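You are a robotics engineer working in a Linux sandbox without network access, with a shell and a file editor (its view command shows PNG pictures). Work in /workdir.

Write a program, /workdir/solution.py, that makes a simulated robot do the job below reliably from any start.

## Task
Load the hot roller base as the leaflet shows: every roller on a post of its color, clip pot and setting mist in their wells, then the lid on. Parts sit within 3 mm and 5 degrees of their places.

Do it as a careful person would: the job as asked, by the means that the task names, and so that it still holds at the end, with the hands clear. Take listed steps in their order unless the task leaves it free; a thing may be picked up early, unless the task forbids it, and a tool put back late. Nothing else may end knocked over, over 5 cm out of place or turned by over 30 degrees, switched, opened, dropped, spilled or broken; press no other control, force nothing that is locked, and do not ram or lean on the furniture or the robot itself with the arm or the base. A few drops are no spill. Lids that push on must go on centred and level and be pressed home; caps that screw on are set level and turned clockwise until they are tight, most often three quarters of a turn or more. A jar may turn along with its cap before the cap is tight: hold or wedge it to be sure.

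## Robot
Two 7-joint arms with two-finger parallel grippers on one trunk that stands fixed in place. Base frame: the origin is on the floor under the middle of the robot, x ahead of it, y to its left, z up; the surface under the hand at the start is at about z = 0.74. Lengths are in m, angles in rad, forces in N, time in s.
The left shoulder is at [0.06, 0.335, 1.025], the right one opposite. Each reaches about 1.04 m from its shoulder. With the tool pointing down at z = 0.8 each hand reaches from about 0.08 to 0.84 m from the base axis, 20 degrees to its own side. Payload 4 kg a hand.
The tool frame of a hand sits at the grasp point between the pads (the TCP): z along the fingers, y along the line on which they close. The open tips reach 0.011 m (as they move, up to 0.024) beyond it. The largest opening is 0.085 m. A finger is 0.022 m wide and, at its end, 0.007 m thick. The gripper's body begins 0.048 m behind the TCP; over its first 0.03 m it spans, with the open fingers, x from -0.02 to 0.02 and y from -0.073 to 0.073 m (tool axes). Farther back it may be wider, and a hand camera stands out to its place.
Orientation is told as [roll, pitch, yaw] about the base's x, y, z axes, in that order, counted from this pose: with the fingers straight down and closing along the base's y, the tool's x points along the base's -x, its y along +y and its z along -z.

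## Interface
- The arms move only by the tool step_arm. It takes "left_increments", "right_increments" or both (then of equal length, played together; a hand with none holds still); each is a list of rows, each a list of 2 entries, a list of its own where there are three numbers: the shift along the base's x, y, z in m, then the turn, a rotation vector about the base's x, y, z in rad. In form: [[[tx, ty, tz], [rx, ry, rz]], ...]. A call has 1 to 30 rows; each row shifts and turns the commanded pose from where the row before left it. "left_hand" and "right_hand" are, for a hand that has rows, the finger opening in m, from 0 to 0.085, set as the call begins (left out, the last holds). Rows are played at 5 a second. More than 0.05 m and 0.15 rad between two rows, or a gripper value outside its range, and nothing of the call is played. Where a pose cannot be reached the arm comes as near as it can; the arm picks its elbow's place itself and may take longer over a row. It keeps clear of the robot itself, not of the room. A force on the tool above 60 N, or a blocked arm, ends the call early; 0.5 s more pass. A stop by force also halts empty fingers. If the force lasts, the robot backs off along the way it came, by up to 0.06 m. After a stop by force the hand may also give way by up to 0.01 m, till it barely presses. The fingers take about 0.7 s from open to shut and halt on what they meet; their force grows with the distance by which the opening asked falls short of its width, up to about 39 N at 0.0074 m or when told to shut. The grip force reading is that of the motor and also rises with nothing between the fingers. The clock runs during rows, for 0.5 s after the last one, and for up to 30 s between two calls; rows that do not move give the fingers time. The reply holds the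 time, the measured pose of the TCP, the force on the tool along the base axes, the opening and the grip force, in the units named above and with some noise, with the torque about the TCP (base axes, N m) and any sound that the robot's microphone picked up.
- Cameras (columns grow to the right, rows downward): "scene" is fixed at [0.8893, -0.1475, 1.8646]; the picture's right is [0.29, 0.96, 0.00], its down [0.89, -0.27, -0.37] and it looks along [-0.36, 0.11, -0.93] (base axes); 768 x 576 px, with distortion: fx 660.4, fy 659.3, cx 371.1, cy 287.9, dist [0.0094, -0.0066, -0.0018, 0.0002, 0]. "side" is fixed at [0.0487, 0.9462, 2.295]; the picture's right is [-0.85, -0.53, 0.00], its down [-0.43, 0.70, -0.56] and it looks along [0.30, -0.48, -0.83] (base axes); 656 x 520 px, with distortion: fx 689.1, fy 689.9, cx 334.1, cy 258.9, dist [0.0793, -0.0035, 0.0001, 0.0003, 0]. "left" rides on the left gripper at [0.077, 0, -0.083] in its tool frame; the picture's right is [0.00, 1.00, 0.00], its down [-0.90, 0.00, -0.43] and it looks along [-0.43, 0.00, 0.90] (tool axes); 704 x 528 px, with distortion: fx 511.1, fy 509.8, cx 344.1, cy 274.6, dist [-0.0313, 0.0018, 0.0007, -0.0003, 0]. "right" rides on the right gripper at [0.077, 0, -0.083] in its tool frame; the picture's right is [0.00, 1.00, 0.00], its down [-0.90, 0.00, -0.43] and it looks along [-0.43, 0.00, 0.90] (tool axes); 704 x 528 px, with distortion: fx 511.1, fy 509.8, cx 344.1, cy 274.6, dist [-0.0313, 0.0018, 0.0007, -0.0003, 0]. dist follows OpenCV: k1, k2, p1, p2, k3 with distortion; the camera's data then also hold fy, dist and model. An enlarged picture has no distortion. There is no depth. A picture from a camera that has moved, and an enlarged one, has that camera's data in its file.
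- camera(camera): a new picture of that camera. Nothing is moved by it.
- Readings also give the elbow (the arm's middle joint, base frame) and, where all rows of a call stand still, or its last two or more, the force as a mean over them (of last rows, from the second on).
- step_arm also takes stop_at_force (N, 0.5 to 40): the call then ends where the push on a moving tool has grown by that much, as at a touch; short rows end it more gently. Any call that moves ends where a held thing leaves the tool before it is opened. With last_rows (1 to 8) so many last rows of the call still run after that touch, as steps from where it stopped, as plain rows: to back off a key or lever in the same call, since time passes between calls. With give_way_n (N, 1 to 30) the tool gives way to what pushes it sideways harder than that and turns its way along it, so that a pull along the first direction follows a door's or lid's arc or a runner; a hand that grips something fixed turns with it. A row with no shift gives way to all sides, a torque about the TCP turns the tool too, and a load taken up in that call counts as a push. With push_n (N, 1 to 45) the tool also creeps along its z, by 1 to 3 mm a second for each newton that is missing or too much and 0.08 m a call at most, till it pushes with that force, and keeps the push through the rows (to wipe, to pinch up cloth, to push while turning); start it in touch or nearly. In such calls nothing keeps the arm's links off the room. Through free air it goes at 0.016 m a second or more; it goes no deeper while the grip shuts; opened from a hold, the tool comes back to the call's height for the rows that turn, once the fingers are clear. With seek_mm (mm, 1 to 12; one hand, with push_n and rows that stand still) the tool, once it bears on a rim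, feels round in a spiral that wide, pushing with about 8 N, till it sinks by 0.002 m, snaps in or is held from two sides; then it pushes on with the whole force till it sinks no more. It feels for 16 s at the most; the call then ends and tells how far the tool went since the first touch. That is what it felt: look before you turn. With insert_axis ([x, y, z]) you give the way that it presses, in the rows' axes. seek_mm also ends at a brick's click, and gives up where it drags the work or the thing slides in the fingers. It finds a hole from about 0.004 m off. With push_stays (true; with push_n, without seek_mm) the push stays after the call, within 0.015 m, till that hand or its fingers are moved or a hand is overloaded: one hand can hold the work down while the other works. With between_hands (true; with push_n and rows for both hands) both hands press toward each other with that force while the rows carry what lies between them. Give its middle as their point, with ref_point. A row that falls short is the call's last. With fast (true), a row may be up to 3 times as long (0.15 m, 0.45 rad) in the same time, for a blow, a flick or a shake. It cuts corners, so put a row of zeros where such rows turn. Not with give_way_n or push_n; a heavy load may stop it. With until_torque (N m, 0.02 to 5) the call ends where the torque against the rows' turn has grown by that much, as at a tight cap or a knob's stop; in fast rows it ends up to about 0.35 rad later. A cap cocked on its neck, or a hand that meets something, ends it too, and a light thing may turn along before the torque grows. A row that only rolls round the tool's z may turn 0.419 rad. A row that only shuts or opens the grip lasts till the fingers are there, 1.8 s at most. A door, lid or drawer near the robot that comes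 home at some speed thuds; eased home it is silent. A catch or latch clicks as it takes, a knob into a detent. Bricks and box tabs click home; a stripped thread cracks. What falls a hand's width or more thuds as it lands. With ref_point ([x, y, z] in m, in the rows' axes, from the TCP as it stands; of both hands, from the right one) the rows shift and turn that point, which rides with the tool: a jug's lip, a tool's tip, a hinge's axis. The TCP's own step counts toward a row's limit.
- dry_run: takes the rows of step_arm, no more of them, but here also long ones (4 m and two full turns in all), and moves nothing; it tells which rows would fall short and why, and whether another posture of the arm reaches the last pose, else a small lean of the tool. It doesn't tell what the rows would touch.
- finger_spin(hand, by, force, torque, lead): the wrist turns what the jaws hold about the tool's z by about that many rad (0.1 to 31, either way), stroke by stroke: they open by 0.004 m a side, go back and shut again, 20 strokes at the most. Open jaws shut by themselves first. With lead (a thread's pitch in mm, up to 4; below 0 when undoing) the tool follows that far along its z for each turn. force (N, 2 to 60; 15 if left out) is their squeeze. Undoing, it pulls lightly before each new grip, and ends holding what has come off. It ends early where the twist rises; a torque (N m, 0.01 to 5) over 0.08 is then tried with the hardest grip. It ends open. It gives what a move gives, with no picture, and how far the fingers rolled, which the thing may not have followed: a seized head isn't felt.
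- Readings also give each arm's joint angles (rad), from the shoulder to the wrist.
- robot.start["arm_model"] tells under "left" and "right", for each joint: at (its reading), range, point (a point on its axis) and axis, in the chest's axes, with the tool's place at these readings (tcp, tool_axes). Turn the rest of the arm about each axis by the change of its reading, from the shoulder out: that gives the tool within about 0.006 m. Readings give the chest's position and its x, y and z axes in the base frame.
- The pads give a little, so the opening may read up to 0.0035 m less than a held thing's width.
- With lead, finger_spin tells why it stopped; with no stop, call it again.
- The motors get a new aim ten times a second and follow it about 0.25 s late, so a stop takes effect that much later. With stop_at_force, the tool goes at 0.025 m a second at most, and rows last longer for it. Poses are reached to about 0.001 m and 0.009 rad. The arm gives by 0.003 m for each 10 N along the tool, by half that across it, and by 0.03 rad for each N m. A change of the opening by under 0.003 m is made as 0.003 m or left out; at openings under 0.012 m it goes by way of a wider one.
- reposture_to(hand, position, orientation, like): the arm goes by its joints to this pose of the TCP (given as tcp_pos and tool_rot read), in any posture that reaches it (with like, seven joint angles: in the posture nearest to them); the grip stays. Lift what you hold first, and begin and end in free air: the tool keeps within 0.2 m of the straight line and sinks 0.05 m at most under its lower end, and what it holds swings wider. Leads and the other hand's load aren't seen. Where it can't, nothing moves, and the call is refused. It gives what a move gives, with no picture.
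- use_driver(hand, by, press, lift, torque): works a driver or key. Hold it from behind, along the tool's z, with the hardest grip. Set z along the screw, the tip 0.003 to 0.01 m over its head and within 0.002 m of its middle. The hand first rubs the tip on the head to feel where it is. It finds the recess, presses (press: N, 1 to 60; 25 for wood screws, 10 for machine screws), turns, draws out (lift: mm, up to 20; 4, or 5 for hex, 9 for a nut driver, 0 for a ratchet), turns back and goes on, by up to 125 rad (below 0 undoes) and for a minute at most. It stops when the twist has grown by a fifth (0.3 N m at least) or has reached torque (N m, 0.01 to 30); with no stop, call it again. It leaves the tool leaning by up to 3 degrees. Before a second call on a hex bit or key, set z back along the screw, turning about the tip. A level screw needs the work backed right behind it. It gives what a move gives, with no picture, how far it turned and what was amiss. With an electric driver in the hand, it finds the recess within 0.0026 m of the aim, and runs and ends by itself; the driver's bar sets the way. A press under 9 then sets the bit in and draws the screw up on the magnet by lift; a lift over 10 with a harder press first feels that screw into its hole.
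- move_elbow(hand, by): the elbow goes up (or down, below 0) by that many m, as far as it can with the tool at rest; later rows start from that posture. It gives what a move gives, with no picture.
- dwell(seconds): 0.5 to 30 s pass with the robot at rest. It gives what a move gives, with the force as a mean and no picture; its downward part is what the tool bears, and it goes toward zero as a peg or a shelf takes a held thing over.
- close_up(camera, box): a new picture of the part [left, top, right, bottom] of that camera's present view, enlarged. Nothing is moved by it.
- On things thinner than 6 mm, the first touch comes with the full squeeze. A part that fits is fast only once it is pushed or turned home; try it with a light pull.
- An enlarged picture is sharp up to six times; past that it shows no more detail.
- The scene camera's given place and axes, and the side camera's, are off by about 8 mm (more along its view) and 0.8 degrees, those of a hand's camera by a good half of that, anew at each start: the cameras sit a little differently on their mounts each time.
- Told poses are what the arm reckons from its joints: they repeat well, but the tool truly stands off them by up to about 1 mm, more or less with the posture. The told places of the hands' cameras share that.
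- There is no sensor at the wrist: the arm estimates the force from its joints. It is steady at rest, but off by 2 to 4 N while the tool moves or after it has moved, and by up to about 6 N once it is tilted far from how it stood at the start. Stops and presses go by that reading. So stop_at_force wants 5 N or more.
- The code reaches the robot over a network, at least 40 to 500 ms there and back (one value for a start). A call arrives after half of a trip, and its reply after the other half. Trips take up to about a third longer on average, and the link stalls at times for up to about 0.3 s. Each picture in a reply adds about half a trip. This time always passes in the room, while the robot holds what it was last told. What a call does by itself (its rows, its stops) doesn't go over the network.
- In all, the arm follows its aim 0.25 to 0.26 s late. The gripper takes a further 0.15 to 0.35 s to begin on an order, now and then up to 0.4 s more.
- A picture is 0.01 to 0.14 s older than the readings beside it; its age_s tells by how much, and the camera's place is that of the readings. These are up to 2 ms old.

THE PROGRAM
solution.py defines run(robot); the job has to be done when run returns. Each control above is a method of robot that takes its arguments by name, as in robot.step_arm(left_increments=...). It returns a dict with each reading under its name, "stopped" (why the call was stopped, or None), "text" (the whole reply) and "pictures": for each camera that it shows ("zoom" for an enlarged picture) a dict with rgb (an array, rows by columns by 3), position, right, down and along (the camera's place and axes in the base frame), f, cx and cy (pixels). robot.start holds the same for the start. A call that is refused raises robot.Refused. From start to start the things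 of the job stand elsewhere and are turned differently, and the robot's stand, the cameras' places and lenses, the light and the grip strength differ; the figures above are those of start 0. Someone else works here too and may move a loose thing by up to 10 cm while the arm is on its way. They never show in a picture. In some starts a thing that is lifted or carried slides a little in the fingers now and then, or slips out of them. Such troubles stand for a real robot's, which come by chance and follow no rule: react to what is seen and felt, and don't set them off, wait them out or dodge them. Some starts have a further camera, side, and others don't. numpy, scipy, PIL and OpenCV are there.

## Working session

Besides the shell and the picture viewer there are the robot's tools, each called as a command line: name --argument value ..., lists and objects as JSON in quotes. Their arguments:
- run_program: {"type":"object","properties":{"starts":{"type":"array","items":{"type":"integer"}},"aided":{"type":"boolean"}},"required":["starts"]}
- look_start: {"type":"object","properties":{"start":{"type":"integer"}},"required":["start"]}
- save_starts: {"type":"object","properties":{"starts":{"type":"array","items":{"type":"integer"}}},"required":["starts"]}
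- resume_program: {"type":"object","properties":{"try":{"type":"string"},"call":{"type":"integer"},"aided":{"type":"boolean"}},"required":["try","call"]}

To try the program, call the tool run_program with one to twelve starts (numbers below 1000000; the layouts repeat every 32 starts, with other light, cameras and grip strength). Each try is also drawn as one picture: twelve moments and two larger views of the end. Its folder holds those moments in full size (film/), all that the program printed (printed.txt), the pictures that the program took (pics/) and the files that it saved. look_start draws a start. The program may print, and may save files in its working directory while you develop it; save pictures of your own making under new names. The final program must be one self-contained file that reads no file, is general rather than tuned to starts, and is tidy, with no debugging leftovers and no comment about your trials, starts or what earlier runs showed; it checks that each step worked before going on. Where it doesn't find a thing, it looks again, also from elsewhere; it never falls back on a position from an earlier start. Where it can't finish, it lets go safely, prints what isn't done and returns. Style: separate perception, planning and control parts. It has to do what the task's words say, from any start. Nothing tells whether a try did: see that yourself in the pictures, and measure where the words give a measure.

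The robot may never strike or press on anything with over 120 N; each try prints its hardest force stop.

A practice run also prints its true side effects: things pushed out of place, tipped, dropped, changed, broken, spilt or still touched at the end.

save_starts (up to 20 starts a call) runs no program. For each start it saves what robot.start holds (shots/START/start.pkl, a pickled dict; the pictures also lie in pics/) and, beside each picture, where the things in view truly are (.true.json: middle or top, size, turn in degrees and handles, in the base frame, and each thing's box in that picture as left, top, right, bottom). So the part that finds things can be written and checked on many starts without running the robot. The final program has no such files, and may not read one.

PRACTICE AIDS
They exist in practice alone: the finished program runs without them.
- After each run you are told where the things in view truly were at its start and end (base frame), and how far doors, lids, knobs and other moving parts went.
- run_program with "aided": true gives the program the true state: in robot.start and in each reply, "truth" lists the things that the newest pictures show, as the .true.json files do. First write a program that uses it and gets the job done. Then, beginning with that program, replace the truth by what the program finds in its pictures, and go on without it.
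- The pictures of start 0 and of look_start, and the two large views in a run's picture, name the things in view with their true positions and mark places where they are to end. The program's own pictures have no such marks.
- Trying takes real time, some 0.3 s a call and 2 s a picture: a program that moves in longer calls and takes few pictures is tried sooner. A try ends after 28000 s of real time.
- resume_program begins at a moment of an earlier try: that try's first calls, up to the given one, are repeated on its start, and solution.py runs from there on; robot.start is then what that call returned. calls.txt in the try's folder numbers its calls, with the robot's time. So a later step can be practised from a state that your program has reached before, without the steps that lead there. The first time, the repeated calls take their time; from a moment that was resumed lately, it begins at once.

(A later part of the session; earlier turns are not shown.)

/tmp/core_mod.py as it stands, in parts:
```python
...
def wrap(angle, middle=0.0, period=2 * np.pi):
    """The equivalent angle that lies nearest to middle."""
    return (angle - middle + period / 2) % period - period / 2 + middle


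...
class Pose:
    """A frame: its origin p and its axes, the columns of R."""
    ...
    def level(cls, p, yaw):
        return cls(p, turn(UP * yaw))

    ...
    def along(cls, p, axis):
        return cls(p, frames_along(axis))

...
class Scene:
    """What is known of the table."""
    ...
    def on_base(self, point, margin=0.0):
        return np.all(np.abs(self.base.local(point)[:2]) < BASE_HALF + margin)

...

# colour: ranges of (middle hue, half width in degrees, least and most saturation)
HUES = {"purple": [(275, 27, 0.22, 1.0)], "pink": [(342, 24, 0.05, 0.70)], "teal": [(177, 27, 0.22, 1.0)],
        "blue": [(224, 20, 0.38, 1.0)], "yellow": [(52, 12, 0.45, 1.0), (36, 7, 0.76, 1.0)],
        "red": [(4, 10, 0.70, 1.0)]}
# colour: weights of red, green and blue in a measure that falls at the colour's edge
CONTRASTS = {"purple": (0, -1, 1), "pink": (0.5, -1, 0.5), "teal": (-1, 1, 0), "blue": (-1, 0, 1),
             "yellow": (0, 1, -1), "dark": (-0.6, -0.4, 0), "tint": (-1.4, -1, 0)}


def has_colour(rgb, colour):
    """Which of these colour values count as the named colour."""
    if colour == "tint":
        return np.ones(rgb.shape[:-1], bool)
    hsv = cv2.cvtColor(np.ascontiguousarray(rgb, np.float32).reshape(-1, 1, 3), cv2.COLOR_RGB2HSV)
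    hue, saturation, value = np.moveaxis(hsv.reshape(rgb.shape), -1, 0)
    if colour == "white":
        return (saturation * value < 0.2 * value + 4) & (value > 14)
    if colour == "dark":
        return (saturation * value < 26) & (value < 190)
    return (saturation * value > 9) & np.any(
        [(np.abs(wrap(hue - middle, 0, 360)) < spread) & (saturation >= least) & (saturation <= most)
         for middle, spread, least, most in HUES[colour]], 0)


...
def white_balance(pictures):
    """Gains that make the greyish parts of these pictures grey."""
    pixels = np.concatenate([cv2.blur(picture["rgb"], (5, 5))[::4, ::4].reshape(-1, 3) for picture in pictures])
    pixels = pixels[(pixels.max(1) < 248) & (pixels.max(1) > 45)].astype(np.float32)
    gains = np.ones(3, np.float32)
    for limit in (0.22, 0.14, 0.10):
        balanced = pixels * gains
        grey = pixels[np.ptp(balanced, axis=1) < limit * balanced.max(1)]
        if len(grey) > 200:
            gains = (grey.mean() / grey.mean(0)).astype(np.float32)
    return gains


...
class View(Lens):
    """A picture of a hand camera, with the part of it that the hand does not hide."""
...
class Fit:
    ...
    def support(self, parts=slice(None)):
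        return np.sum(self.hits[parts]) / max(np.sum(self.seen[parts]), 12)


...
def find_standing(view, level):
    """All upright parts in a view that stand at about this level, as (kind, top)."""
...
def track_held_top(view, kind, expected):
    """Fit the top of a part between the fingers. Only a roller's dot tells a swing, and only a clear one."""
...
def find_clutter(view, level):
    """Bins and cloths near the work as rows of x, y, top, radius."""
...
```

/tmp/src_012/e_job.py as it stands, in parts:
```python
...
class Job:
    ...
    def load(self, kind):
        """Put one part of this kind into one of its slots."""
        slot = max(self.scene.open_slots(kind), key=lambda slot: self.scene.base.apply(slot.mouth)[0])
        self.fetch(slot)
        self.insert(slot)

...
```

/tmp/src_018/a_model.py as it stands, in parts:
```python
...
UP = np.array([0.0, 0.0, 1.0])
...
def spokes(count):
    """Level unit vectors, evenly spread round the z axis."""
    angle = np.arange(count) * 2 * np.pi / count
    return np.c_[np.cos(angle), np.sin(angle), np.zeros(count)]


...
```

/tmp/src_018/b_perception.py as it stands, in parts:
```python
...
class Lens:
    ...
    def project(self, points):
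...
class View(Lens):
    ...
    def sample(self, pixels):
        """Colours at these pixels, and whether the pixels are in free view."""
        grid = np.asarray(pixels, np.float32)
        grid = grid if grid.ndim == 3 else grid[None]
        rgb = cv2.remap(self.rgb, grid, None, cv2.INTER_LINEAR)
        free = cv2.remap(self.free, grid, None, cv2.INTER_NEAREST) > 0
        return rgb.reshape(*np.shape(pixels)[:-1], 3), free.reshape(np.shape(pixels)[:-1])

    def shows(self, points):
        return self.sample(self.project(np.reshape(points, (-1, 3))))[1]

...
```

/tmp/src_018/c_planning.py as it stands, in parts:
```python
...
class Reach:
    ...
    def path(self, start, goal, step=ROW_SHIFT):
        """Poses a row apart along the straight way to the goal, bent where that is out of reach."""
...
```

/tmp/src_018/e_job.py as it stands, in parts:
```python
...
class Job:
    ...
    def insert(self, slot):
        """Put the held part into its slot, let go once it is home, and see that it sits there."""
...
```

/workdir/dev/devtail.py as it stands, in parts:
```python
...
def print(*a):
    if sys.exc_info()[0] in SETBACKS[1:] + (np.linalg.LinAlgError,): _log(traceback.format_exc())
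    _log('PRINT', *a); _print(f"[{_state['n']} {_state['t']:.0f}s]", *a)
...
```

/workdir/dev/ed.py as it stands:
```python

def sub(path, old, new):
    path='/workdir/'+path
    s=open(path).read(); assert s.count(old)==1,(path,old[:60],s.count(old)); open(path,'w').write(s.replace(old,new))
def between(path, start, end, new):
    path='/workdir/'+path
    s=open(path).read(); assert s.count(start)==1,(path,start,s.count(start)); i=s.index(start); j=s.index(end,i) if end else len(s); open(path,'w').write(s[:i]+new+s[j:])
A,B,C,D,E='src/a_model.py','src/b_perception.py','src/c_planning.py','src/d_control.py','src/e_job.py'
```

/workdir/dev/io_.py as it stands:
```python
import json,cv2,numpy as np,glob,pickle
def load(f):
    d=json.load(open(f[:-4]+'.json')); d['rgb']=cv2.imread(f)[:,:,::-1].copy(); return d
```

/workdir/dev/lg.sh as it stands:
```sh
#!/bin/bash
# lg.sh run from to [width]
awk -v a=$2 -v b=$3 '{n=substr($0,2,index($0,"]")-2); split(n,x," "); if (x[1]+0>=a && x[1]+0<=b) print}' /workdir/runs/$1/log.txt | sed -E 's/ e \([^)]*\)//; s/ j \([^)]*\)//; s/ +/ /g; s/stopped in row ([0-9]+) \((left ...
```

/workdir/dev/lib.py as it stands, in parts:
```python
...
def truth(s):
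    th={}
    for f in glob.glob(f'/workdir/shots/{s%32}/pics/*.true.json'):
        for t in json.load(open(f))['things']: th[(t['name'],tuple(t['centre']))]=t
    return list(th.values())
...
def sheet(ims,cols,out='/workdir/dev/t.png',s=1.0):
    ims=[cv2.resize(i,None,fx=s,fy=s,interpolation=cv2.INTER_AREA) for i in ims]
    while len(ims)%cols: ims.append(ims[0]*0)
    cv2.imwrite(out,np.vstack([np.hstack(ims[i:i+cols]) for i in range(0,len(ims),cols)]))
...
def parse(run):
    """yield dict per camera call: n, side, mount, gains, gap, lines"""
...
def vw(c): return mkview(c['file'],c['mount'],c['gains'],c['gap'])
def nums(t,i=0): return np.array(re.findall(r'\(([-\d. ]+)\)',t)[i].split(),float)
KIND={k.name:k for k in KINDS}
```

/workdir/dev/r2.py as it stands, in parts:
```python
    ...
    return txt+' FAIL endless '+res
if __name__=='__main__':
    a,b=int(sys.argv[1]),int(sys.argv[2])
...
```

```bash
cd /workdir && dev/lg.sh 018_start111 20 135 170 | grep -vE "^\[[ 0-9.]+\] (l|r) [0-9]+ " | head -120
```

```text
[ 21 53.0] camera left
[ 23 63.6] reposture_to left (544.8 -22.1 1000.2) 
[ 25 64.9] camera left
[ 27 72.9] reposture_to left (509.7 -103.6 1000.1) 
[ 29 74.0] camera left
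[ 31 76.7] camera left
[ 33 82.6] reposture_to left (433.4 -185.1 1000.7) 
[ 35 83.9] camera left
[ 35 83.9] white_balance (0.933 1.018 1.057)
[ 35 83.9] find_base (551.0 -144.7 781.9) yaw 6.12 ax (0.3 1.2) hits 552/555 first 175/178
[ 35 83.9] find_base (552.2 -148.1 785.6) yaw 5.94 ax (0.3 0.9) hits 514/524 first 168/171
[ 35 83.9] find_base (557.0 -149.3 783.7) yaw 6.08 ax (-0.4 0.6) hits 561/577 first 174/186
[ 35 83.9] find_base (560.1 -146.8 782.4) yaw 6.11 ax (-0.9 0.3) hits 559/562 first 187/187
[ 35 83.9] find_base (563.5 -145.3 785.9) yaw 5.96 ax (-0.8 0.2) hits 511/526 first 163/168
[ 35 83.9] solve_mount n 5 (-4.0 1.3 -3.4 -10.9 -2.7 3.7) base (556.6 -142.0 786.4) 5.88 err 0.42
[ 37 94.4] reposture_to left (508.7 358.4 1094.4) 
[ 39 95.5] camera left
[ 39 95.5] note_things shown 10 known 40411
[ 41 98.9] camera left
[ 41 98.9] note_things shown 6 known 40411
[ 43 102.1] camera left
[ 43 102.1] note_things shown 8 known 41411
[ 45 106.7] camera left
[ 45 106.7] note_things shown 1 known 41411
[ 47 111.2] camera left
[ 47 111.2] note_things shown 9 known 43311
[ 49 115.3] camera left
[ 49 115.3] note_things shown 4 known 43411
[ 51 120.4] camera left
[ 51 120.4] note_things shown 4 known 43411
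[ 53 124.4] camera left
[ 53 124.4] note_things shown 2 known 43411
[ 54 129.3] reposture_to left (459.4 599.7 1000.5) 
[ 56 131.6] camera right
[ 56 131.6] note_things shown 0 known 43411
[ 58 134.8] camera right
[ 58 134.8] note_things shown 0 known 43411
[ 60 138.1] camera right
[ 60 138.1] note_things shown 3 known 43411
[ 62 142.7] camera right
[ 62 142.7] note_things shown 0 known 43411
[ 64 146.9] camera right
[ 64 146.9] note_things shown 0 known 43411
[ 66 151.0] camera right
[ 66 151.0] note_things shown 0 known 43411
[ 68 156.5] camera right
[ 68 156.5] note_things shown 1 known 43411
[ 70 160.7] camera right
[ 70 160.7] note_things shown 10 known 42411
[ 70 160.7] choose slot 3 right large roller (454.0 230.0 804.4) angles (55 25 0) clear 7.8
[ 73 165.9] camera right
[ 73 165.9] note_things shown 3 known 42411
[ 75 167.9] camera right
[ 77 170.6] camera right
[ 77 170.6] track_held_top large roller (451.8 230.4 801.1) yaw -0.00 ax (-0.2 -0.3) hits 57/81 first 24/48 d (-2.0 -0.0 2.6)
[ 80 176.1] camera right
[ 80 176.1] TRUTH large hot roller [0.451, 0.232, 0.902] yaw 45.0 tilt 0
[ 80 176.1] track_held_top large roller (450.6 230.8 929.4) yaw 0.09 ax (2.3 3.0) hits 26/68 first 15/48 d (-1.5 -1.2 2.2)
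[ 80 176.1] track_held large roller (450.6 230.8 929.4) yaw 0.09 ax (2.3 3.0) hits 26/68 first 15/48 d (-1.5 -1.2 2.2)
[ 80 176.1] PRINT the large roller: it does not sit in the fingers as it should; trying again
[ 88 188.0] camera right
[ 88 188.0] note_things shown 9 known 42411
[ 90 193.1] camera right
[ 90 193.1] note_things shown 0 known 42411
[ 92 196.3] camera right
[ 92 196.3] note_things shown 0 known 42411
[ 94 199.7] camera right
[ 94 199.7] note_things shown 3 known 42411
[ 94 199.7] find_patches pink (515 176 756)
[ 96 204.6] camera right
[ 98 209.5] camera right
[100 218.6] reposture_to right (560.4 38.6 1000.3) 
[102 219.9] camera right
[102 219.9] note_things shown 9 known 44411
[102 219.9] note_things shown 7 known 44411
[102 219.9] note_things shown 11 known 43411
[102 219.9] dot_contrast 0.00
[102 219.9] dot_contrast 0.29
[102 219.9] shares (-0.00 0.02)
[102 219.9] locate_part medium roller near (515 176 756) -> None
[104 230.5] reposture_to right (591.0 -567.0 1094.4) 
[106 231.6] camera right
[106 231.6] note_things shown 0 known 43411
[108 236.6] camera right
[108 236.6] note_things shown 0 known 43411
[110 240.6] camera right
[110 240.6] note_things shown 0 known 43411
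[112 245.3] camera right
[112 245.3] note_things shown 1 known 43411
[114 249.5] camera right
[114 249.5] note_things shown 10 known 42411
[114 249.5] find_patches pink (646 294 756)
[115 256.4] reposture_to right (508.3 252.0 1000.5) 
[117 257.7] camera right
[119 265.5] reposture_to right (589.3 233.1 1000.3) 
[121 266.8] camera right
[123 274.5] reposture_to right (614.1 153.1 1000.5) 
[125 275.8] camera right
[125 275.8] note_things shown 7 known 43411
[125 275.8] note_things shown 5 known 41411
[125 275.8] note_things shown 6 known 40411
[125 275.8] dot_contrast 0.98
[125 275.8] dot_contrast 0.00
[125 275.8] shares (0.06 0.02)
[125 275.8] locate_part medium roller near (646 294 756) -> None
[127 286.1] reposture_to right (460.3 -600.8 1000.2) 
[129 288.4] camera left
[129 288.4] note_things shown 10 known 40411
[131 291.6] camera left
[131 291.6] note_things shown 6 known 40411
[133 294.8] camera left
[133 294.8] note_things shown 7 known 40411
[135 299.6] camera left
[135 299.6] note_things shown 1 known 40411
```

View /workdir/runs/018_start111/film.png

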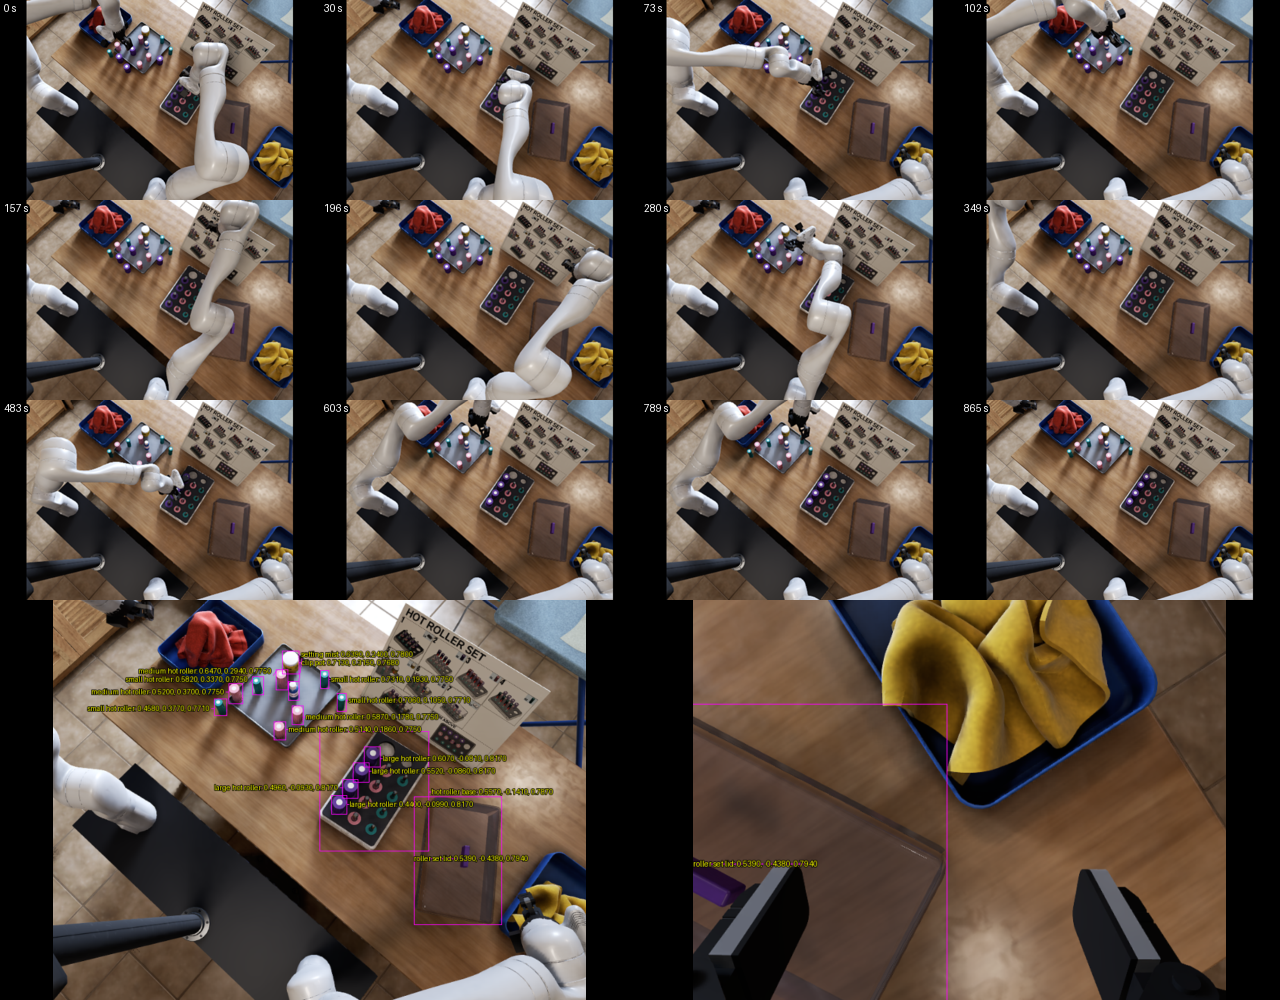

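```bash
cd /workdir && cat dev/show.py dev/lib.py; ls runs/018_start111/pics | head -20; dev/lg.sh 018_start111 255 305 170 | grep -vE "^\[[ 0-9.]+\] (l|r) [0-9]+ " | head -60
```

```text
import sys; sys.path.insert(0,'/workdir/dev')
from lib import *
ims=[]; run=None; S=0.7; cols=3
for a in sys.argv[1:]:
    if a.startswith('s='): S=float(a[2:])
    elif a.startswith('c='): cols=int(a[2:])
    elif '_' in a: run=a; M=picmap(a)
    else:
        im=cv2.imread(M[int(a)]); cv2.putText(im,f'{run}:{a}',(5,22),0,0.8,(0,255,255),2); ims.append(im)
sheet(ims,min(cols,len(ims)),s=S)
import sys,os,glob,json,pickle,time
sys.path.insert(0,'/workdir/dev')
src=''.join(open(f).read() for f in sorted(glob.glob('/workdir/src/[a-e]_*.py')))
open('/tmp/core_mod.py','w').write(src); sys.path.insert(0,'/tmp')
from core_mod import *
from io_ import load
def mkview(f,mount=np.zeros(6),gains=np.ones(3,np.float32),opening=0.085):
    return View(load(f),mount,gains,opening)
def pics(run,cam): return [f for f in sorted(glob.glob(f'/workdir/runs/{run}/pics/*_{cam}.png')) if '/000_' not in f]
def truth(s):
    th={}
    for f in glob.glob(f'/workdir/shots/{s%32}/pics/*.true.json'):
        for t in json.load(open(f))['things']: th[(t['name'],tuple(t['centre']))]=t
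    return list(th.values())
def draw(view,pose,outline,im=None,col=(0,255,0)):
    im=np.clip(view.rgb[:,:,::-1],0,255).astype(np.uint8).copy() if im is None else im
    for e in outline(pose.local(view.pose.p)):
        for u,v in view.project(pose.apply(e.points)): cv2.circle(im,(int(round(u)),int(round(v))),1,col,-1)
    return im
def sheet(ims,cols,out='/workdir/dev/t.png',s=1.0):
    ims=[cv2.resize(i,None,fx=s,fy=s,interpolation=cv2.INTER_AREA) for i in ims]
    while len(ims)%cols: ims.append(ims[0]*0)
    cv2.imwrite(out,np.vstack([np.hstack(ims[i:i+cols]) for i in range(0,len(ims),cols)]))
def picmap(run):
    d='/workdir/runs/'+run
    calls=[int(l.split()[0]) for l in open(d+'/calls.txt') if l.strip().endswith('camera')]
    fs=[f for f in sorted(glob.glob(d+'/pics/*.png'),key=lambda f:int(os.path.basename(f).split('_')[0])) if '/000_' not in f]
    return dict(zip(calls,fs))
import re
def parse(run):
    """yield dict per camera call: n, side, mount, gains, gap, lines"""
    d='/workdir/runs/'+run; M=picmap(run)
    mount={'left':np.zeros(6),'right':np.zeros(6)}; gains={s:np.ones(3,np.float32) for s in mount}; gap={'left':0.085,'right':0.085}
    out={}; side=None
    for l in open(d+'/log.txt'):
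        m=re.match(r'\[\s*(\d+)\s+([\d.]+)\] (.*)',l)
        if not m: continue
        n,txt=int(m[1]),m[3]
        if txt.startswith('camera'):
            side=txt.split()[1]
            if n in M: out[n]=dict(n=n,side=side,mount=mount[side],gains=gains[side],gap=gap[side],lines=[],file=M[n],run=run)
        elif txt[:2] in('l ','r '):
            g=re.search(r'gap ([\d.]+)',txt)
            if g: gap['left' if txt[0]=='l' else 'right']=float(g[1])
        else:
            t=txt.strip()
            if t.startswith('white_balance'): gains[side]=np.float32(re.search(r'\((.*?)\)',t)[1].split())
            if t.startswith('solve_mount'): mount[side]=np.array(re.search(r'\((.*?)\)',t)[1].split(),float)/1000
            if n in out: out[n]['lines'].append(t)
    return out
def vw(c): return mkview(c['file'],c['mount'],c['gains'],c['gap'])
def nums(t,i=0): return np.array(re.findall(r'\(([-\d. ]+)\)',t)[i].split(),float)
KIND={k.name:k for k in KINDS}
000_left.json
000_left.png
000_right.json
000_right.png
000_scene.json
000_scene.png
000_side.json
000_side.png
006_right.json
006_right.png
009_right.json
009_right.png
011_right.json
011_right.png
014_right.json
014_right.png
016_right.json
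016_right.png
019_right.json
019_right.png
[256 500.3] camera left
[256 500.3] track_held_top large roller (449.6 229.8 801.3) yaw 0.04 ax (0.0 -0.1) hits 80/80 first 48/48 d (-2.2 -0.2 2.4)
[259 504.9] camera left
[259 504.9] track_held_top large roller (449.4 229.2 932.1) yaw -0.04 ax (-0.1 -0.0) hits 50/65 first 33/48 d (-0.0 0.3 0.0)
[259 504.9] track_held large roller (449.4 229.2 932.1) yaw -0.04 ax (-0.1 -0.0) hits 50/65 first 33/48 d (-0.0 0.3 0.0)
[261 507.7] camera left
[261 507.7] TRUTH large hot roller [0.397, -0.075, 0.902] yaw 0.0 tilt 0
[261 507.7] follow_base True (556.1 -141.8 786.4) 5.96
[261 507.7] track_held_top large roller (395.2 -75.3 931.5) yaw -43.97 ax (0.1 0.2) hits 65/65 first 48/48 d (-0.2 -0.0 0.1)
[261 507.7] has_slid False
[265 513.9] camera left
[265 513.9] TRUTH large hot roller [0.44, -0.099, 0.817] yaw 0.0 tilt 0
[265 513.9] track_held_top large roller (439.0 -98.9 846.9) yaw -43.98 ax (0.1 0.1) hits 65/65 first 48/48 d (-0.2 0.0 0.1)
[266 513.9] camera left
[266 513.9] base_has_moved False (556.1 -141.6 786.4) yaw 5.92 ax (0.0 0.0) hits 166/166 first 40/40
[270 519.6] camera left
[270 519.6] slot_is_filled 0 True
[270 519.6] choose slot 7 left medium roller (587.3 176.0 804.4) angles (-17 25 0) clear 7.4
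[273 524.1] camera left
[273 524.1] note_things shown 1 known 01411
[273 524.1] choose slot 7 left medium roller (519.3 370.0 804.4) angles (4 25 0) clear 7.4
[277 529.5] camera left
[277 529.5] note_things shown 1 known 00411
[277 529.5] PRINT the medium roller: none was to be had where it stood; trying again
[280 534.8] camera left
[280 534.8] note_things shown 0 known 00411
[282 539.3] camera left
[282 539.3] note_things shown 6 known 00411
[282 539.3] find_patches pink (578 177 756)
[283 545.0] reposture_to left (556.5 108.1 1000.0) 
[285 546.2] camera left
[287 552.6] reposture_to left (644.6 157.0 1000.4) 
[289 553.9] camera left
[291 560.2] reposture_to left (598.5 246.5 1000.4) 
[293 561.5] camera left
[293 561.5] note_things shown 8 known 04411
[293 561.5] note_things shown 2 known 01411
[293 561.5] note_things shown 2 known 01411
[293 561.5] dot_contrast 0.03
[293 561.5] dot_contrast 0.00
[293 561.5] shares (-0.52 0.01)
[293 561.5] locate_part medium roller near (578 177 756) -> None
[293 561.5] choose slot 7 left medium roller (520.1 372.0 804.4) angles (5 25 0) clear 7.4
[295 570.2] reposture_to left (519.8 372.3 1000.2) 
[298 573.5] camera left
[298 573.5] note_things shown 2 known 01411
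[298 573.5] choose slot 7 left medium roller (647.0 292.0 804.4) angles (-64 25 0) clear 7.4
[302 579.4] camera left
[302 579.4] note_things shown 2 known 00411
[302 579.4] PRINT the medium roller: none was to be had where it stood; trying again
[305 584.5] camera left
[305 584.5] note_things shown 0 known 00411
```

```bash
cd /workdir && python3 dev/show.py 018_start111 39 273 277 298 77 80 s=0.62 c=3
```

```text
(no output)
```

View /workdir/dev/t.png

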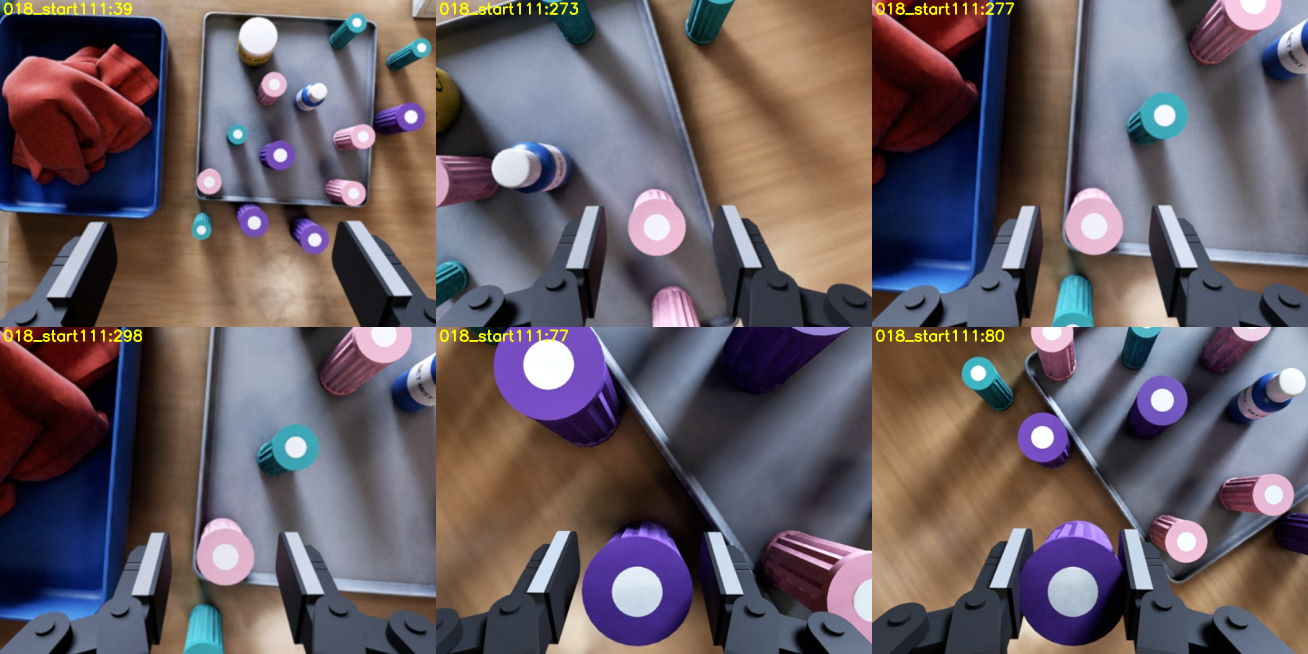

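```bash
cd /workdir && cat > /tmp/q.py <<'EOF'
import sys; sys.path.insert(0,'/workdir/dev')
from lib import *
C=parse('018_start111')
def hsv(c): return cv2.cvtColor(np.float32(c).reshape(1,1,3),cv2.COLOR_RGB2HSV).ravel().round(2)
for n,pts in ((273,[(355,335),(355,367),(355,315),(250,150),(130,265)]),(80,[(325,425),(325,480),(470,120),(505,345),(475,345)]),(39,[(338,275),(570,295),(415,55),(560,400)])):
    c=C[n]; v=vw(c); raw=cv2.GaussianBlur(v.picture['rgb'].astype(np.float32),(0,0),1.5)
    print(n,c['side'],c['gains'])
    for x,y in pts: print('  ',(x,y),raw[y,x].round(),hsv(raw[y,x]),'->',v.rgb[y,x].round(),hsv(v.rgb[y,x]))
EOF
python3 /tmp/q.py; grep -h white_balance runs/01[2378]_*/log.txt | sed -E 's/.*\(//; s/\)//' | awk '{print $1/$3, $2/(($1+$3)/2)}' | sort -n | awk '{a[NR]=$0} END{for(i=1;i<=NR;i+=int(NR/20))print a[i]; print a[NR]}'; python3 dev/show.py 018_start111 9 14 19 21 25 35 s=0.55 c=3
```

```text
273 left [0.933 1.018 1.057]
   (355, 335) [231. 181. 209.] [3.2632e+02 2.2000e-01 2.3050e+02] -> [216. 185. 222.] [2.9077e+02 1.7000e-01 2.2165e+02]
   (355, 367) [245. 245. 253.] [2.3354e+02 3.0000e-02 2.5286e+02] -> [243. 247. 255.] [2.2301e+02 5.0000e-02 2.5518e+02]
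   (355, 315) [251. 227. 248.] [3.0701e+02 9.0000e-02 2.5087e+02] -> [246. 236. 260.] [2.6624e+02 9.0000e-02 2.5973e+02]
   (250, 150) [160. 170. 191.] [2.2070e+02 1.6000e-01 1.9074e+02] -> [149. 173. 202.] [213.14   0.26 202.07]
   (130, 265) [222. 225. 235.] [2.2466e+02 6.0000e-02 2.3541e+02] -> [210. 229. 246.] [2.0940e+02 1.5000e-01 2.4631e+02]
80 right [0.939 1.004 1.065]
   (325, 425) [179. 194. 208.] [2.0860e+02 1.4000e-01 2.0797e+02] -> [168. 195. 221.] [209.86   0.24 221.1 ]
   (325, 480) [ 48.  29. 100.] [255.76   0.71 100.35] -> [ 45.  30. 107.] [252.02   0.72 106.91]
   (470, 120) [242. 250. 255.] [2.0163e+02 5.0000e-02 2.5480e+02] -> [239. 251. 258.] [2.0469e+02 7.0000e-02 2.5844e+02]
   (505, 345) [248. 255. 255.] [1.8290e+02 3.0000e-02 2.5487e+02] -> [248. 255. 256.] [1.8624e+02 3.0000e-02 2.5576e+02]
   (475, 345) [237. 188. 213.] [3.2945e+02 2.0000e-01 2.3656e+02] -> [227. 195. 235.] [2.8900e+02 1.7000e-01 2.3462e+02]
39 left [0.933 1.018 1.057]
   (338, 275) [227. 188. 211.] [3.2436e+02 1.7000e-01 2.2684e+02] -> [213. 191. 223.] [2.8136e+02 1.4000e-01 2.2270e+02]
   (570, 295) [233. 185. 209.] [3.2957e+02 2.0000e-01 2.3281e+02] -> [221. 192. 225.] [2.9304e+02 1.5000e-01 2.2461e+02]
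   (415, 55) [242. 244. 252.] [2.2767e+02 4.0000e-02 2.5201e+02] -> [237. 244. 254.] [2.1366e+02 7.0000e-02 2.5403e+02]
   (560, 400) [22. 23. 27.] [2.3705e+02 1.6000e-01 2.6510e+01] -> [21. 24. 28.] [217.41   0.26  28.42]
0.769904 0.999506
0.816787 1.0005
0.845161 1.01099
0.859796 1.00649
0.870907 1.01
0.88102 1.02108
0.889623 1.0015
0.893983 1.03278
0.900662 0.992534
0.90682 1.02771
0.915076 0.993523
0.921512 1.02975
0.928571 1.0482
0.93617 1
0.945044 1.02926
0.962562 1.01305
0.976931 1.04617
0.997006 0.998501
1.01535 1.04926
1.03279 1.0252
1.06709 1.04665
1.12021 1.01756Traceback (most recent call last):
  File "/workdir/dev/show.py", line 9, in <module>
    im=cv2.imread(M[int(a)]); cv2.putText(im,f'{run}:{a}',(5,22),0,0.8,(0,255,255),2); ims.append(im)
                  ~^^^^^^^^
KeyError: 9
```

View /workdir/dev/t.png

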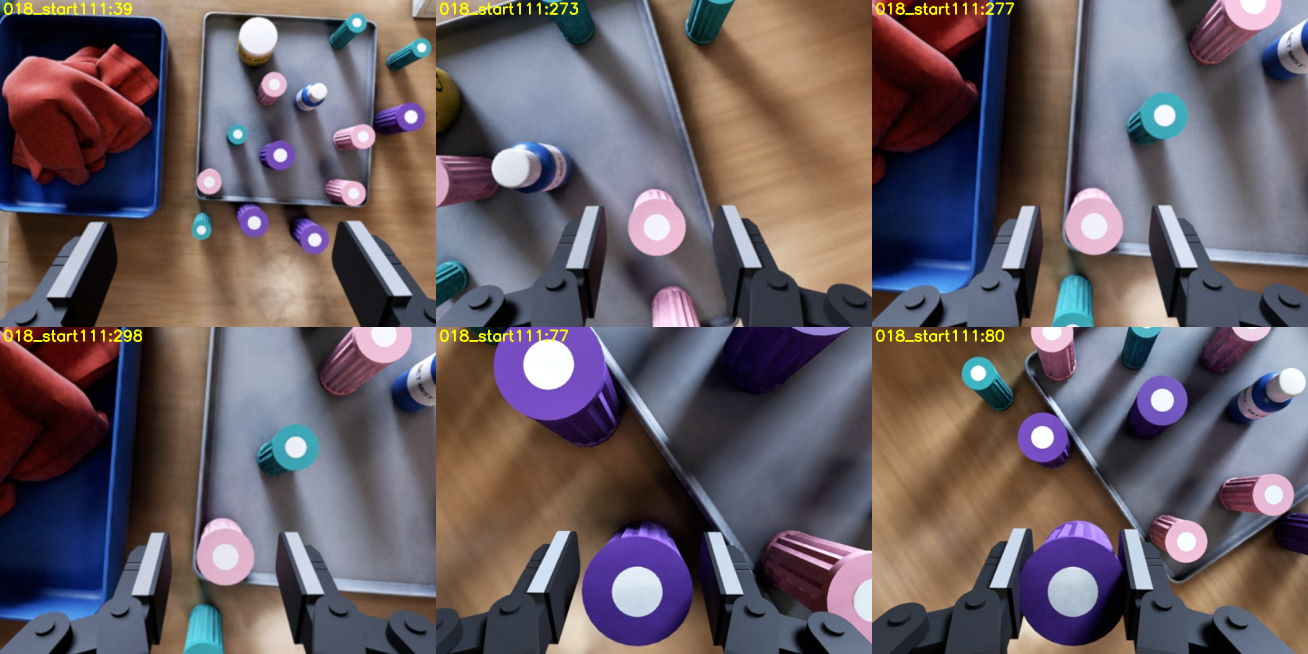

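```bash
cd /workdir && cat > /tmp/q.py <<'EOF'
import sys; sys.path.insert(0,'/workdir/dev')
from lib import *
C=parse('018_start111')
ims=[]
for n in (25,29,31):
    rgb=load(C[n]['file'])['rgb']; ims.append(rgb[:,:,::-1].copy())
for n in (25,29,31):
    rgb=load(C[n]['file'])['rgb']; b=cv2.blur(rgb,(5,5)).astype(np.float32); bal=b*C[35]['gains']
    m=(b.max(-1)<248)&(b.max(-1)>45)&(np.ptp(bal,axis=-1)<0.10*bal.max(-1))
    im=rgb[:,:,::-1].copy(); im[m]=(0,255,0); ims.append(im)
sheet(ims,3,s=0.55)
EOF
python3 /tmp/q.py; du -sh runs; for r in runs/01[0-8]_*; do echo -n "$(basename $r):$(ls $r/pics 2>/dev/null| grep -c png) "; done
```

```text
4.5G	runs
010_start1:38 010_start13:51 010_start14:68 010_start2:68 010_start4:68 010_start8:70 011_start1:161 011_start13:144 011_start4:144 011_start5:286 012_start0:341 012_start10:141 012_start11:239 012_start12:140 012_start14:140 012_start15:140 012_start2:142 012_start3:145 012_start6:139 012_start7:143 012_start8:148 012_start9:139 013_start32:87 013_start33:276 013_start35:139 013_start38:336 013_start41:246 013_start43:65 014_start0:4 015_start32:223 015_start35:340 015_start41:289 015_start43:554 016_start32:34 017_start66:146 017_start68:141 017_start69:153 017_start71:144 017_start72:143 017_start74:142 017_start76:145 017_start77:184 017_start78:143 017_start79:141 018_start101:149 018_start102:145 018_start103:160 018_start105:152 018_start106:143 018_start107:150 018_start111:149 018_start96:142 018_start97:145 018_start99:172 
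```

View /workdir/dev/t.png

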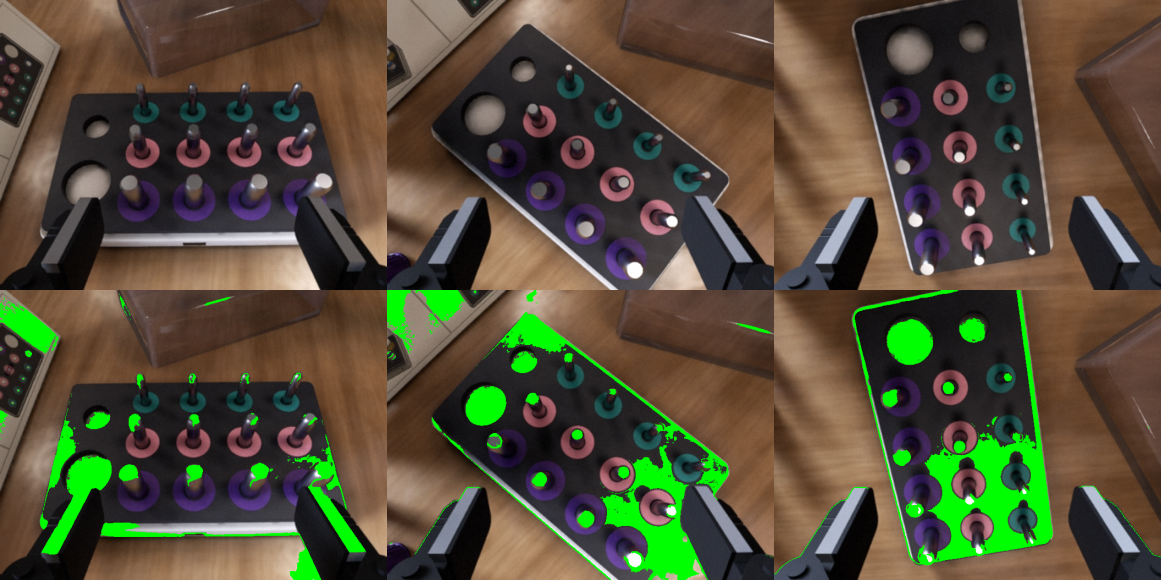

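```bash
cd /workdir && cat > dev/w1.py <<'EOF'
# colour samples of tops in all logged runs
import sys; sys.path.insert(0,'/workdir/dev')
from lib import *
from multiprocessing import Pool
def one(run):
    out=[]
    try: C=parse(run)
    except Exception as e: return out
    s=int(run.split('start')[1]); T=[t for t in truth(s) if 'hot roller' in t['name'] and 'base' not in t['name']]
    first=True
    for n,c in C.items():
        tops=[]
        for l in c['lines']:
            m=re.match(r'track_held_top (\w+ roller) .*first (\d+)/',l)
            if m: tops.append(('held',KIND[m[1]],nums(l)/1000)); first=False; break
        if not tops and any(l.startswith('note_things') for l in c['lines']):
            tops=[('look',KIND[t['name'].replace('hot ','')],np.array(t['centre'])+UP*0.031) for t in T]
        if not tops: continue
        v=vw(c); raw=cv2.GaussianBlur(v.picture['rgb'].astype(np.float32),(0,0),0.8)
        for what,k,p in tops:
            if what=='look': p=p+[0,-0.001,0]
            a=p+0.35*k.mark*spokes(12); b=p+(k.mark+k.radius)/2*spokes(16)
            if not v.shows(np.vstack([a,b])).all(): continue
            g=lambda P:(cv2.remap(raw,np.float32(v.project(P))[None],None,cv2.INTER_LINEAR)[0],v.sample(v.project(P))[0])
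            (dr,db),(rr,rb)=g(a),g(b)
            if np.median(dr.min(-1))<np.percentile(rr.min(-1),80)*1.1+3 or np.std(dr.min(-1))>12: continue
            out.append((run,n,c['side'],what,k.name,np.median(dr,0),np.median(db,0),np.median(rr,0),np.median(rb,0),c['gains']))
    return out
if __name__=='__main__':
    runs=[os.path.basename(r) for r in sorted(glob.glob('/workdir/runs/01[1-8]_*')) if os.path.exists(r+'/log.txt')]
    with Pool(2) as p: R=sum(p.map(one,runs),[])
    pickle.dump(R,open('/tmp/w1.pkl','wb')); print(len(R))
EOF
time python3 dev/w1.py && cat > /tmp/q.py <<'EOF'
import pickle,numpy as np,cv2
R=pickle.load(open('/tmp/w1.pkl','rb'))
def hsv(c): return cv2.cvtColor(np.float32(c).reshape(-1,1,3),cv2.COLOR_RGB2HSV)[:,0]
np.set_printoptions(suppress=True,linewidth=200)
P=[0.2,1,5,50,95,99,99.8]
for name,i in (('raw',7),('wb',8)):
  for k,mid in (('large roller',275),('medium roller',342),('small roller',177)):
    h=hsv([r[i] for r in R if r[4]==k]); hue=(h[:,0]-mid+180)%360-180+mid
    print(name,k,len(h),'hue',np.percentile(hue,P).round(),'sat',np.percentile(h[:,1],P).round(2))
for name,i in (('raw',5),('wb',6)):
    d=np.array([r[i] for r in R]); d=d[d.max(1)<245]; h=hsv(d)
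    print(name,'dot sat',np.percentile(h[:,1],P).round(2),'log r/b',np.percentile(np.log(d[:,0]/d[:,2]),P).round(2),'g',np.percentile(np.log(d[:,1]/np.sqrt(d[:,0]*d[:,2])),P).round(2))
for run in sorted({r[0] for r in R}):
    d=np.array([r[6] for r in R if r[0]==run and r[5].max()<245]); p=[r[8] for r in R if r[0]==run and r[4]=='medium roller']
    if len(d)<5 or not p: continue
    h=hsv(p); hue=(h[:,0]-342+180)%360-180+342
    rb=np.percentile(np.log(d[:,0]/d[:,2]),[3,50,97])
    if abs(rb).max()>0.11 or np.percentile(hue,5)<325: print(run,'dot r/b',rb.round(2),'pink hue',np.percentile(hue,[5,50,95]).round(),'sat',np.percentile(h[:,1],[5,50]).round(2))
EOF
python3 /tmp/q.py
```

```text
5029
raw large roller 1108 hue [256. 258. 261. 271. 283. 287. 288.] sat [0.41 0.46 0.5  0.62 0.8  0.83 0.86]
raw medium roller 1988 hue [321. 326. 330. 348. 360. 361. 361.] sat [0.13 0.17 0.2  0.3  0.47 0.54 0.56]
raw small roller 1933 hue [166. 167. 169. 179. 187. 189. 191.] sat [0.38 0.47 0.55 0.64 0.85 0.88 0.9 ]
wb large roller 1108 hue [251. 253. 256. 267. 269. 271. 272.] sat [0.44 0.48 0.52 0.63 0.81 0.84 0.87]
wb medium roller 1988 hue [278. 284. 294. 344. 349. 351. 352.] sat [0.09 0.12 0.15 0.24 0.44 0.48 0.51]
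wb small roller 1933 hue [172. 175. 177. 179. 189. 190. 192.] sat [0.42 0.52 0.57 0.66 0.86 0.89 0.91]
raw dot sat [0.   0.01 0.01 0.06 0.16 0.21 0.26] log r/b [-0.12 -0.09 -0.03  0.05  0.17  0.24  0.3 ] g [-0.04 -0.03 -0.02 -0.    0.01  0.02  0.03]
wb dot sat [0.   0.01 0.01 0.04 0.12 0.17 0.2 ] log r/b [-0.22 -0.18 -0.13 -0.01  0.05  0.07  0.09] g [-0.01 -0.    0.    0.02  0.03  0.04  0.04]
012_start12 dot r/b [-0.14 -0.06 -0.01] pink hue [333. 335. 337.] sat [0.18 0.22]
013_start35 dot r/b [-0.14 -0.12  0.02] pink hue [324. 336. 339.] sat [0.17 0.25]
015_start35 dot r/b [-0.14 -0.12 -0.07] pink hue [313. 330. 341.] sat [0.14 0.21]
015_start41 dot r/b [-0.12 -0.09  0.07] pink hue [331. 336. 347.] sat [0.19 0.23]
018_start105 dot r/b [-0.23 -0.15 -0.12] pink hue [319. 325. 330.] sat [0.21 0.27]
018_start111 dot r/b [-0.22 -0.12 -0.09] pink hue [279. 288. 295.] sat [0.15 0.15]
018_start97 dot r/b [-0.14 -0.04  0.04] pink hue [333. 336. 340.] sat [0.21 0.3 ]
real	1m32.307s
user	2m37.469s
sys	0m4.819s
```

```bash
cd /workdir && cat > /tmp/q.py <<'EOF'
import pickle,numpy as np,cv2
R=pickle.load(open('/tmp/w1.pkl','rb'))
def hsv(c): return cv2.cvtColor(np.float32(c).reshape(-1,1,3),cv2.COLOR_RGB2HSV)[:,0]
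np.set_printoptions(suppress=True,linewidth=200)
P=[0.2,1,5,50,95,99,99.8]
G=np.array([r[9] for r in R]); ring=np.array([r[7] for r in R]); dot=np.array([r[5] for r in R]); K=np.array([r[4] for r in R])
def bal(c,g):
    cl=np.clip((c.min(-1,keepdims=True)-215)/35,0,1); return c*(g+(1-g)*cl)
for name,g in [(f'a={a}',G**a) for a in (0,0.3,0.5,0.7,1)]+[('a=.6 nog',np.c_[G[:,0]**.6,np.sqrt(G[:,0]*G[:,2])**.6,G[:,2]**.6])]:
    h=hsv(bal(ring,g)[K=='medium roller']); hue=(h[:,0]-342+180)%360-180+342
    d=bal(dot,g)[dot.max(1)<245]
    print(name,'pink',np.percentile(hue,P).round(),'sat',np.percentile(h[:,1],[0.2,1]).round(2),'dot r/b',np.percentile(np.log(d[:,0]/d[:,2]),P).round(2))
# does the green gain tell anything?
gd=np.log(dot[:,1]/np.sqrt(dot[:,0]*dot[:,2])); gg=np.log(G[:,1]/np.sqrt(G[:,0]*G[:,2])); m=dot.max(1)<235
print(np.polyfit(gg[m],gd[m],1), gd[m].std(), (gd+gg)[m].std())
rd=np.log(dot[:,0]/dot[:,2]); rg=np.log(G[:,0]/G[:,2]); p=np.polyfit(rg[m],rd[m],1); print(p, rd[m].std(), (rd+rg)[m].std(), (rd-np.polyval(p,rg))[m].std())
EOF
python3 /tmp/q.py
```

```text
a=0 pink [321. 326. 330. 348. 360. 361. 361.] sat [0.13 0.17] dot r/b [-0.12 -0.09 -0.03  0.05  0.17  0.24  0.3 ]
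a=0.3 pink [312. 316. 322. 347. 354. 355. 356.] sat [0.12 0.16] dot r/b [-0.13 -0.1  -0.05  0.03  0.11  0.18  0.23]
a=0.5 pink [303. 307. 316. 346. 351. 353. 354.] sat [0.11 0.15] dot r/b [-0.15 -0.12 -0.06  0.01  0.08  0.14  0.19]
a=0.7 pink [292. 298. 309. 344. 350. 352. 354.] sat [0.1  0.14] dot r/b [-0.18 -0.14 -0.08 -0.    0.05  0.11  0.15]
a=1 pink [278. 284. 294. 344. 349. 351. 352.] sat [0.09 0.12] dot r/b [-0.23 -0.18 -0.13 -0.01  0.05  0.07  0.09]
a=.6 nog pink [297. 302. 312. 344. 349. 352. 353.] sat [0.13 0.15] dot r/b [-0.16 -0.13 -0.07  0.    0.07  0.12  0.17]
[-0.61577508  0.01243962] 0.01183286 0.00916163
[-0.61595265  0.00577532] 0.07450294 0.05713405 0.042545881085577095
```

```bash
cd /workdir && cp /tmp/core_mod.py /tmp/old_mod.py && cat > /tmp/e2.py <<'EOF'
import sys; sys.path.insert(0,'dev')
from ed import *
between(B, '# colour: ranges of (middle hue', '# colour: weights of', '''# colour: ranges of (middle hue, half width in degrees, least and most saturation)
HUES = {"purple": [(275, 30, 0.22, 1.0)],
        "pink": [(339, 27, 0.05, 0.70), (300, 15, 0.09, 0.35)],
        "teal": [(177, 27, 0.22, 1.0)],
        "blue": [(224, 20, 0.38, 1.0)],
        "yellow": [(52, 12, 0.45, 1.0), (36, 7, 0.76, 1.0)],
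        "red": [(4, 10, 0.70, 1.0)]}
''')
sub(B, '''        return (saturation * value < 0.2 * value + 4) & (value > 14)
''', '''        # Warm or cold light tints white along the line from orange to sky blue.
        most = np.where(np.abs(wrap(hue - 35, 0, 180)) < 25, 0.3, 0.2)
        return (saturation * value < most * value + 4) & (value > 14)
''')
sub(B, '''    """Gains that make the greyish parts of these pictures grey."""''', '''    """Gains that take part of the tint out of the greys in these pictures; the light differs from place to place."""''')
sub(B, '''            gains = (grey.mean() / grey.mean(0)).astype(np.float32)
    return gains
''', '''            gains = (grey.mean() / grey.mean(0)).astype(np.float32)
    return gains ** 0.6
''')
EOF
python3 /tmp/e2.py && cat > dev/w2.py <<'EOF'
# offline regression of the colour tests: python3 w2.py old|new alpha cast [stride]
import sys; sys.path.insert(0,'/workdir/dev')
import lib
from lib import *
from multiprocessing import Pool
import importlib, collections
M=importlib.import_module('old_mod' if sys.argv[1]=='old' else 'core_mod'); AL=float(sys.argv[2]); CAST=float(sys.argv[3]); ST=int(sys.argv[4]) if len(sys.argv)>4 else 1
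cv2.setNumThreads(1)
def one(run):
    C=parse(run); s=int(run.split('start')[1]); T=truth(s); R=collections.Counter(); K={k.name:k for k in M.KINDS}
    TT=[(K[t['name'].replace('hot ','')],np.array(t['centre'])) for t in T if t['name'].replace('hot ','') in K]
    base=None; looks=0; held=0
    for n,c in C.items():
        L=c['lines']; a=AL if int(run[:3])<=18 else AL/0.6
        def view(): return M.View(load(c['file']),c['mount'],np.float32(c['gains']**a*np.exp([CAST/2,0,-CAST/2])),c['gap'])
        for l in L:
            if l.startswith('solve_mount'): base=M.Pose.level(nums(l,1)/1000,np.radians(float(l.split()[-3])))
        if base is None: continue
        table=base.p[2]-0.046
        if any(l.startswith('note_things') for l in L):
            looks+=1
            if looks%ST or looks>22: continue
            v=view(); F=M.find_standing(v,table+0.002)
            for k,top in F:
                if M.Scene(base).on_base(top): continue
                ok=any(k is kk and np.linalg.norm((top-p)[:2])<0.008 for kk,p in TT)
                wrong=any(k is not kk and np.linalg.norm((top-p)[:2])<0.012 for kk,p in TT)
                R[k.name.split()[0] if ok else 'wrong' if wrong else 'other']+=1
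            cl=M.find_clutter(v,table)
            R['clutter']+=len(cl); R['clutter_near']+=int(sum(np.any([np.linalg.norm(cl[:,:2]-p[:2],axis=1)<0.03 for _,p in TT],0))) if len(cl) else 0
        for l in L:
            m=re.match(r'track_held_top (\w+ \w+) ',l)
            if m:
                held+=1
                if held%(2*ST)==0:
                    v=view(); ax=nums(l,1)/57.3
                    f=M.track_held_top(v,K[m[1]],M.Pose.along(nums(l)/1000,np.r_[ax,np.sqrt(max(0,1-ax@ax))]))
                    R['held']+=1; R['held_bad']+=f.support(0)<0.6; R['held_hits']+=int(f.hits.sum())
                break
    return run,R
if __name__=='__main__':
    runs=[os.path.basename(r) for r in sorted(glob.glob('/workdir/runs/01[278]_*'))+sorted(glob.glob('/workdir/runs/015_*'))[:2] if os.path.exists(r+'/log.txt')]
    with Pool(2) as p: RR=p.map(one,runs,1)
    pickle.dump(RR,open(f'/tmp/w2_{sys.argv[1]}_{AL}_{CAST}.pkl','wb'))
    print(sys.argv[1:],dict(sorted(sum((r for _,r in RR),collections.Counter()).items())))
EOF
export OMP_NUM_THREADS=1 OPENBLAS_NUM_THREADS=1; time python3 dev/w2.py old 1 0 2; python3 dev/w2.py new 0.6 0 2
```

```text
['old', '1', '0', '2'] {'clip': 91, 'clutter': 14019, 'clutter_near': 2, 'held': 525, 'held_hits': 28744, 'large': 159, 'medium': 208, 'other': 15, 'setting': 90, 'small': 289}
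['new', '0.6', '0', '2'] {'clip': 92, 'clutter': 14128, 'clutter_near': 2, 'held': 525, 'held_hits': 28787, 'large': 159, 'medium': 215, 'other': 14, 'setting': 90, 'small': 289}
real	1m20.186s
user	2m35.276s
sys	0m1.130s
```

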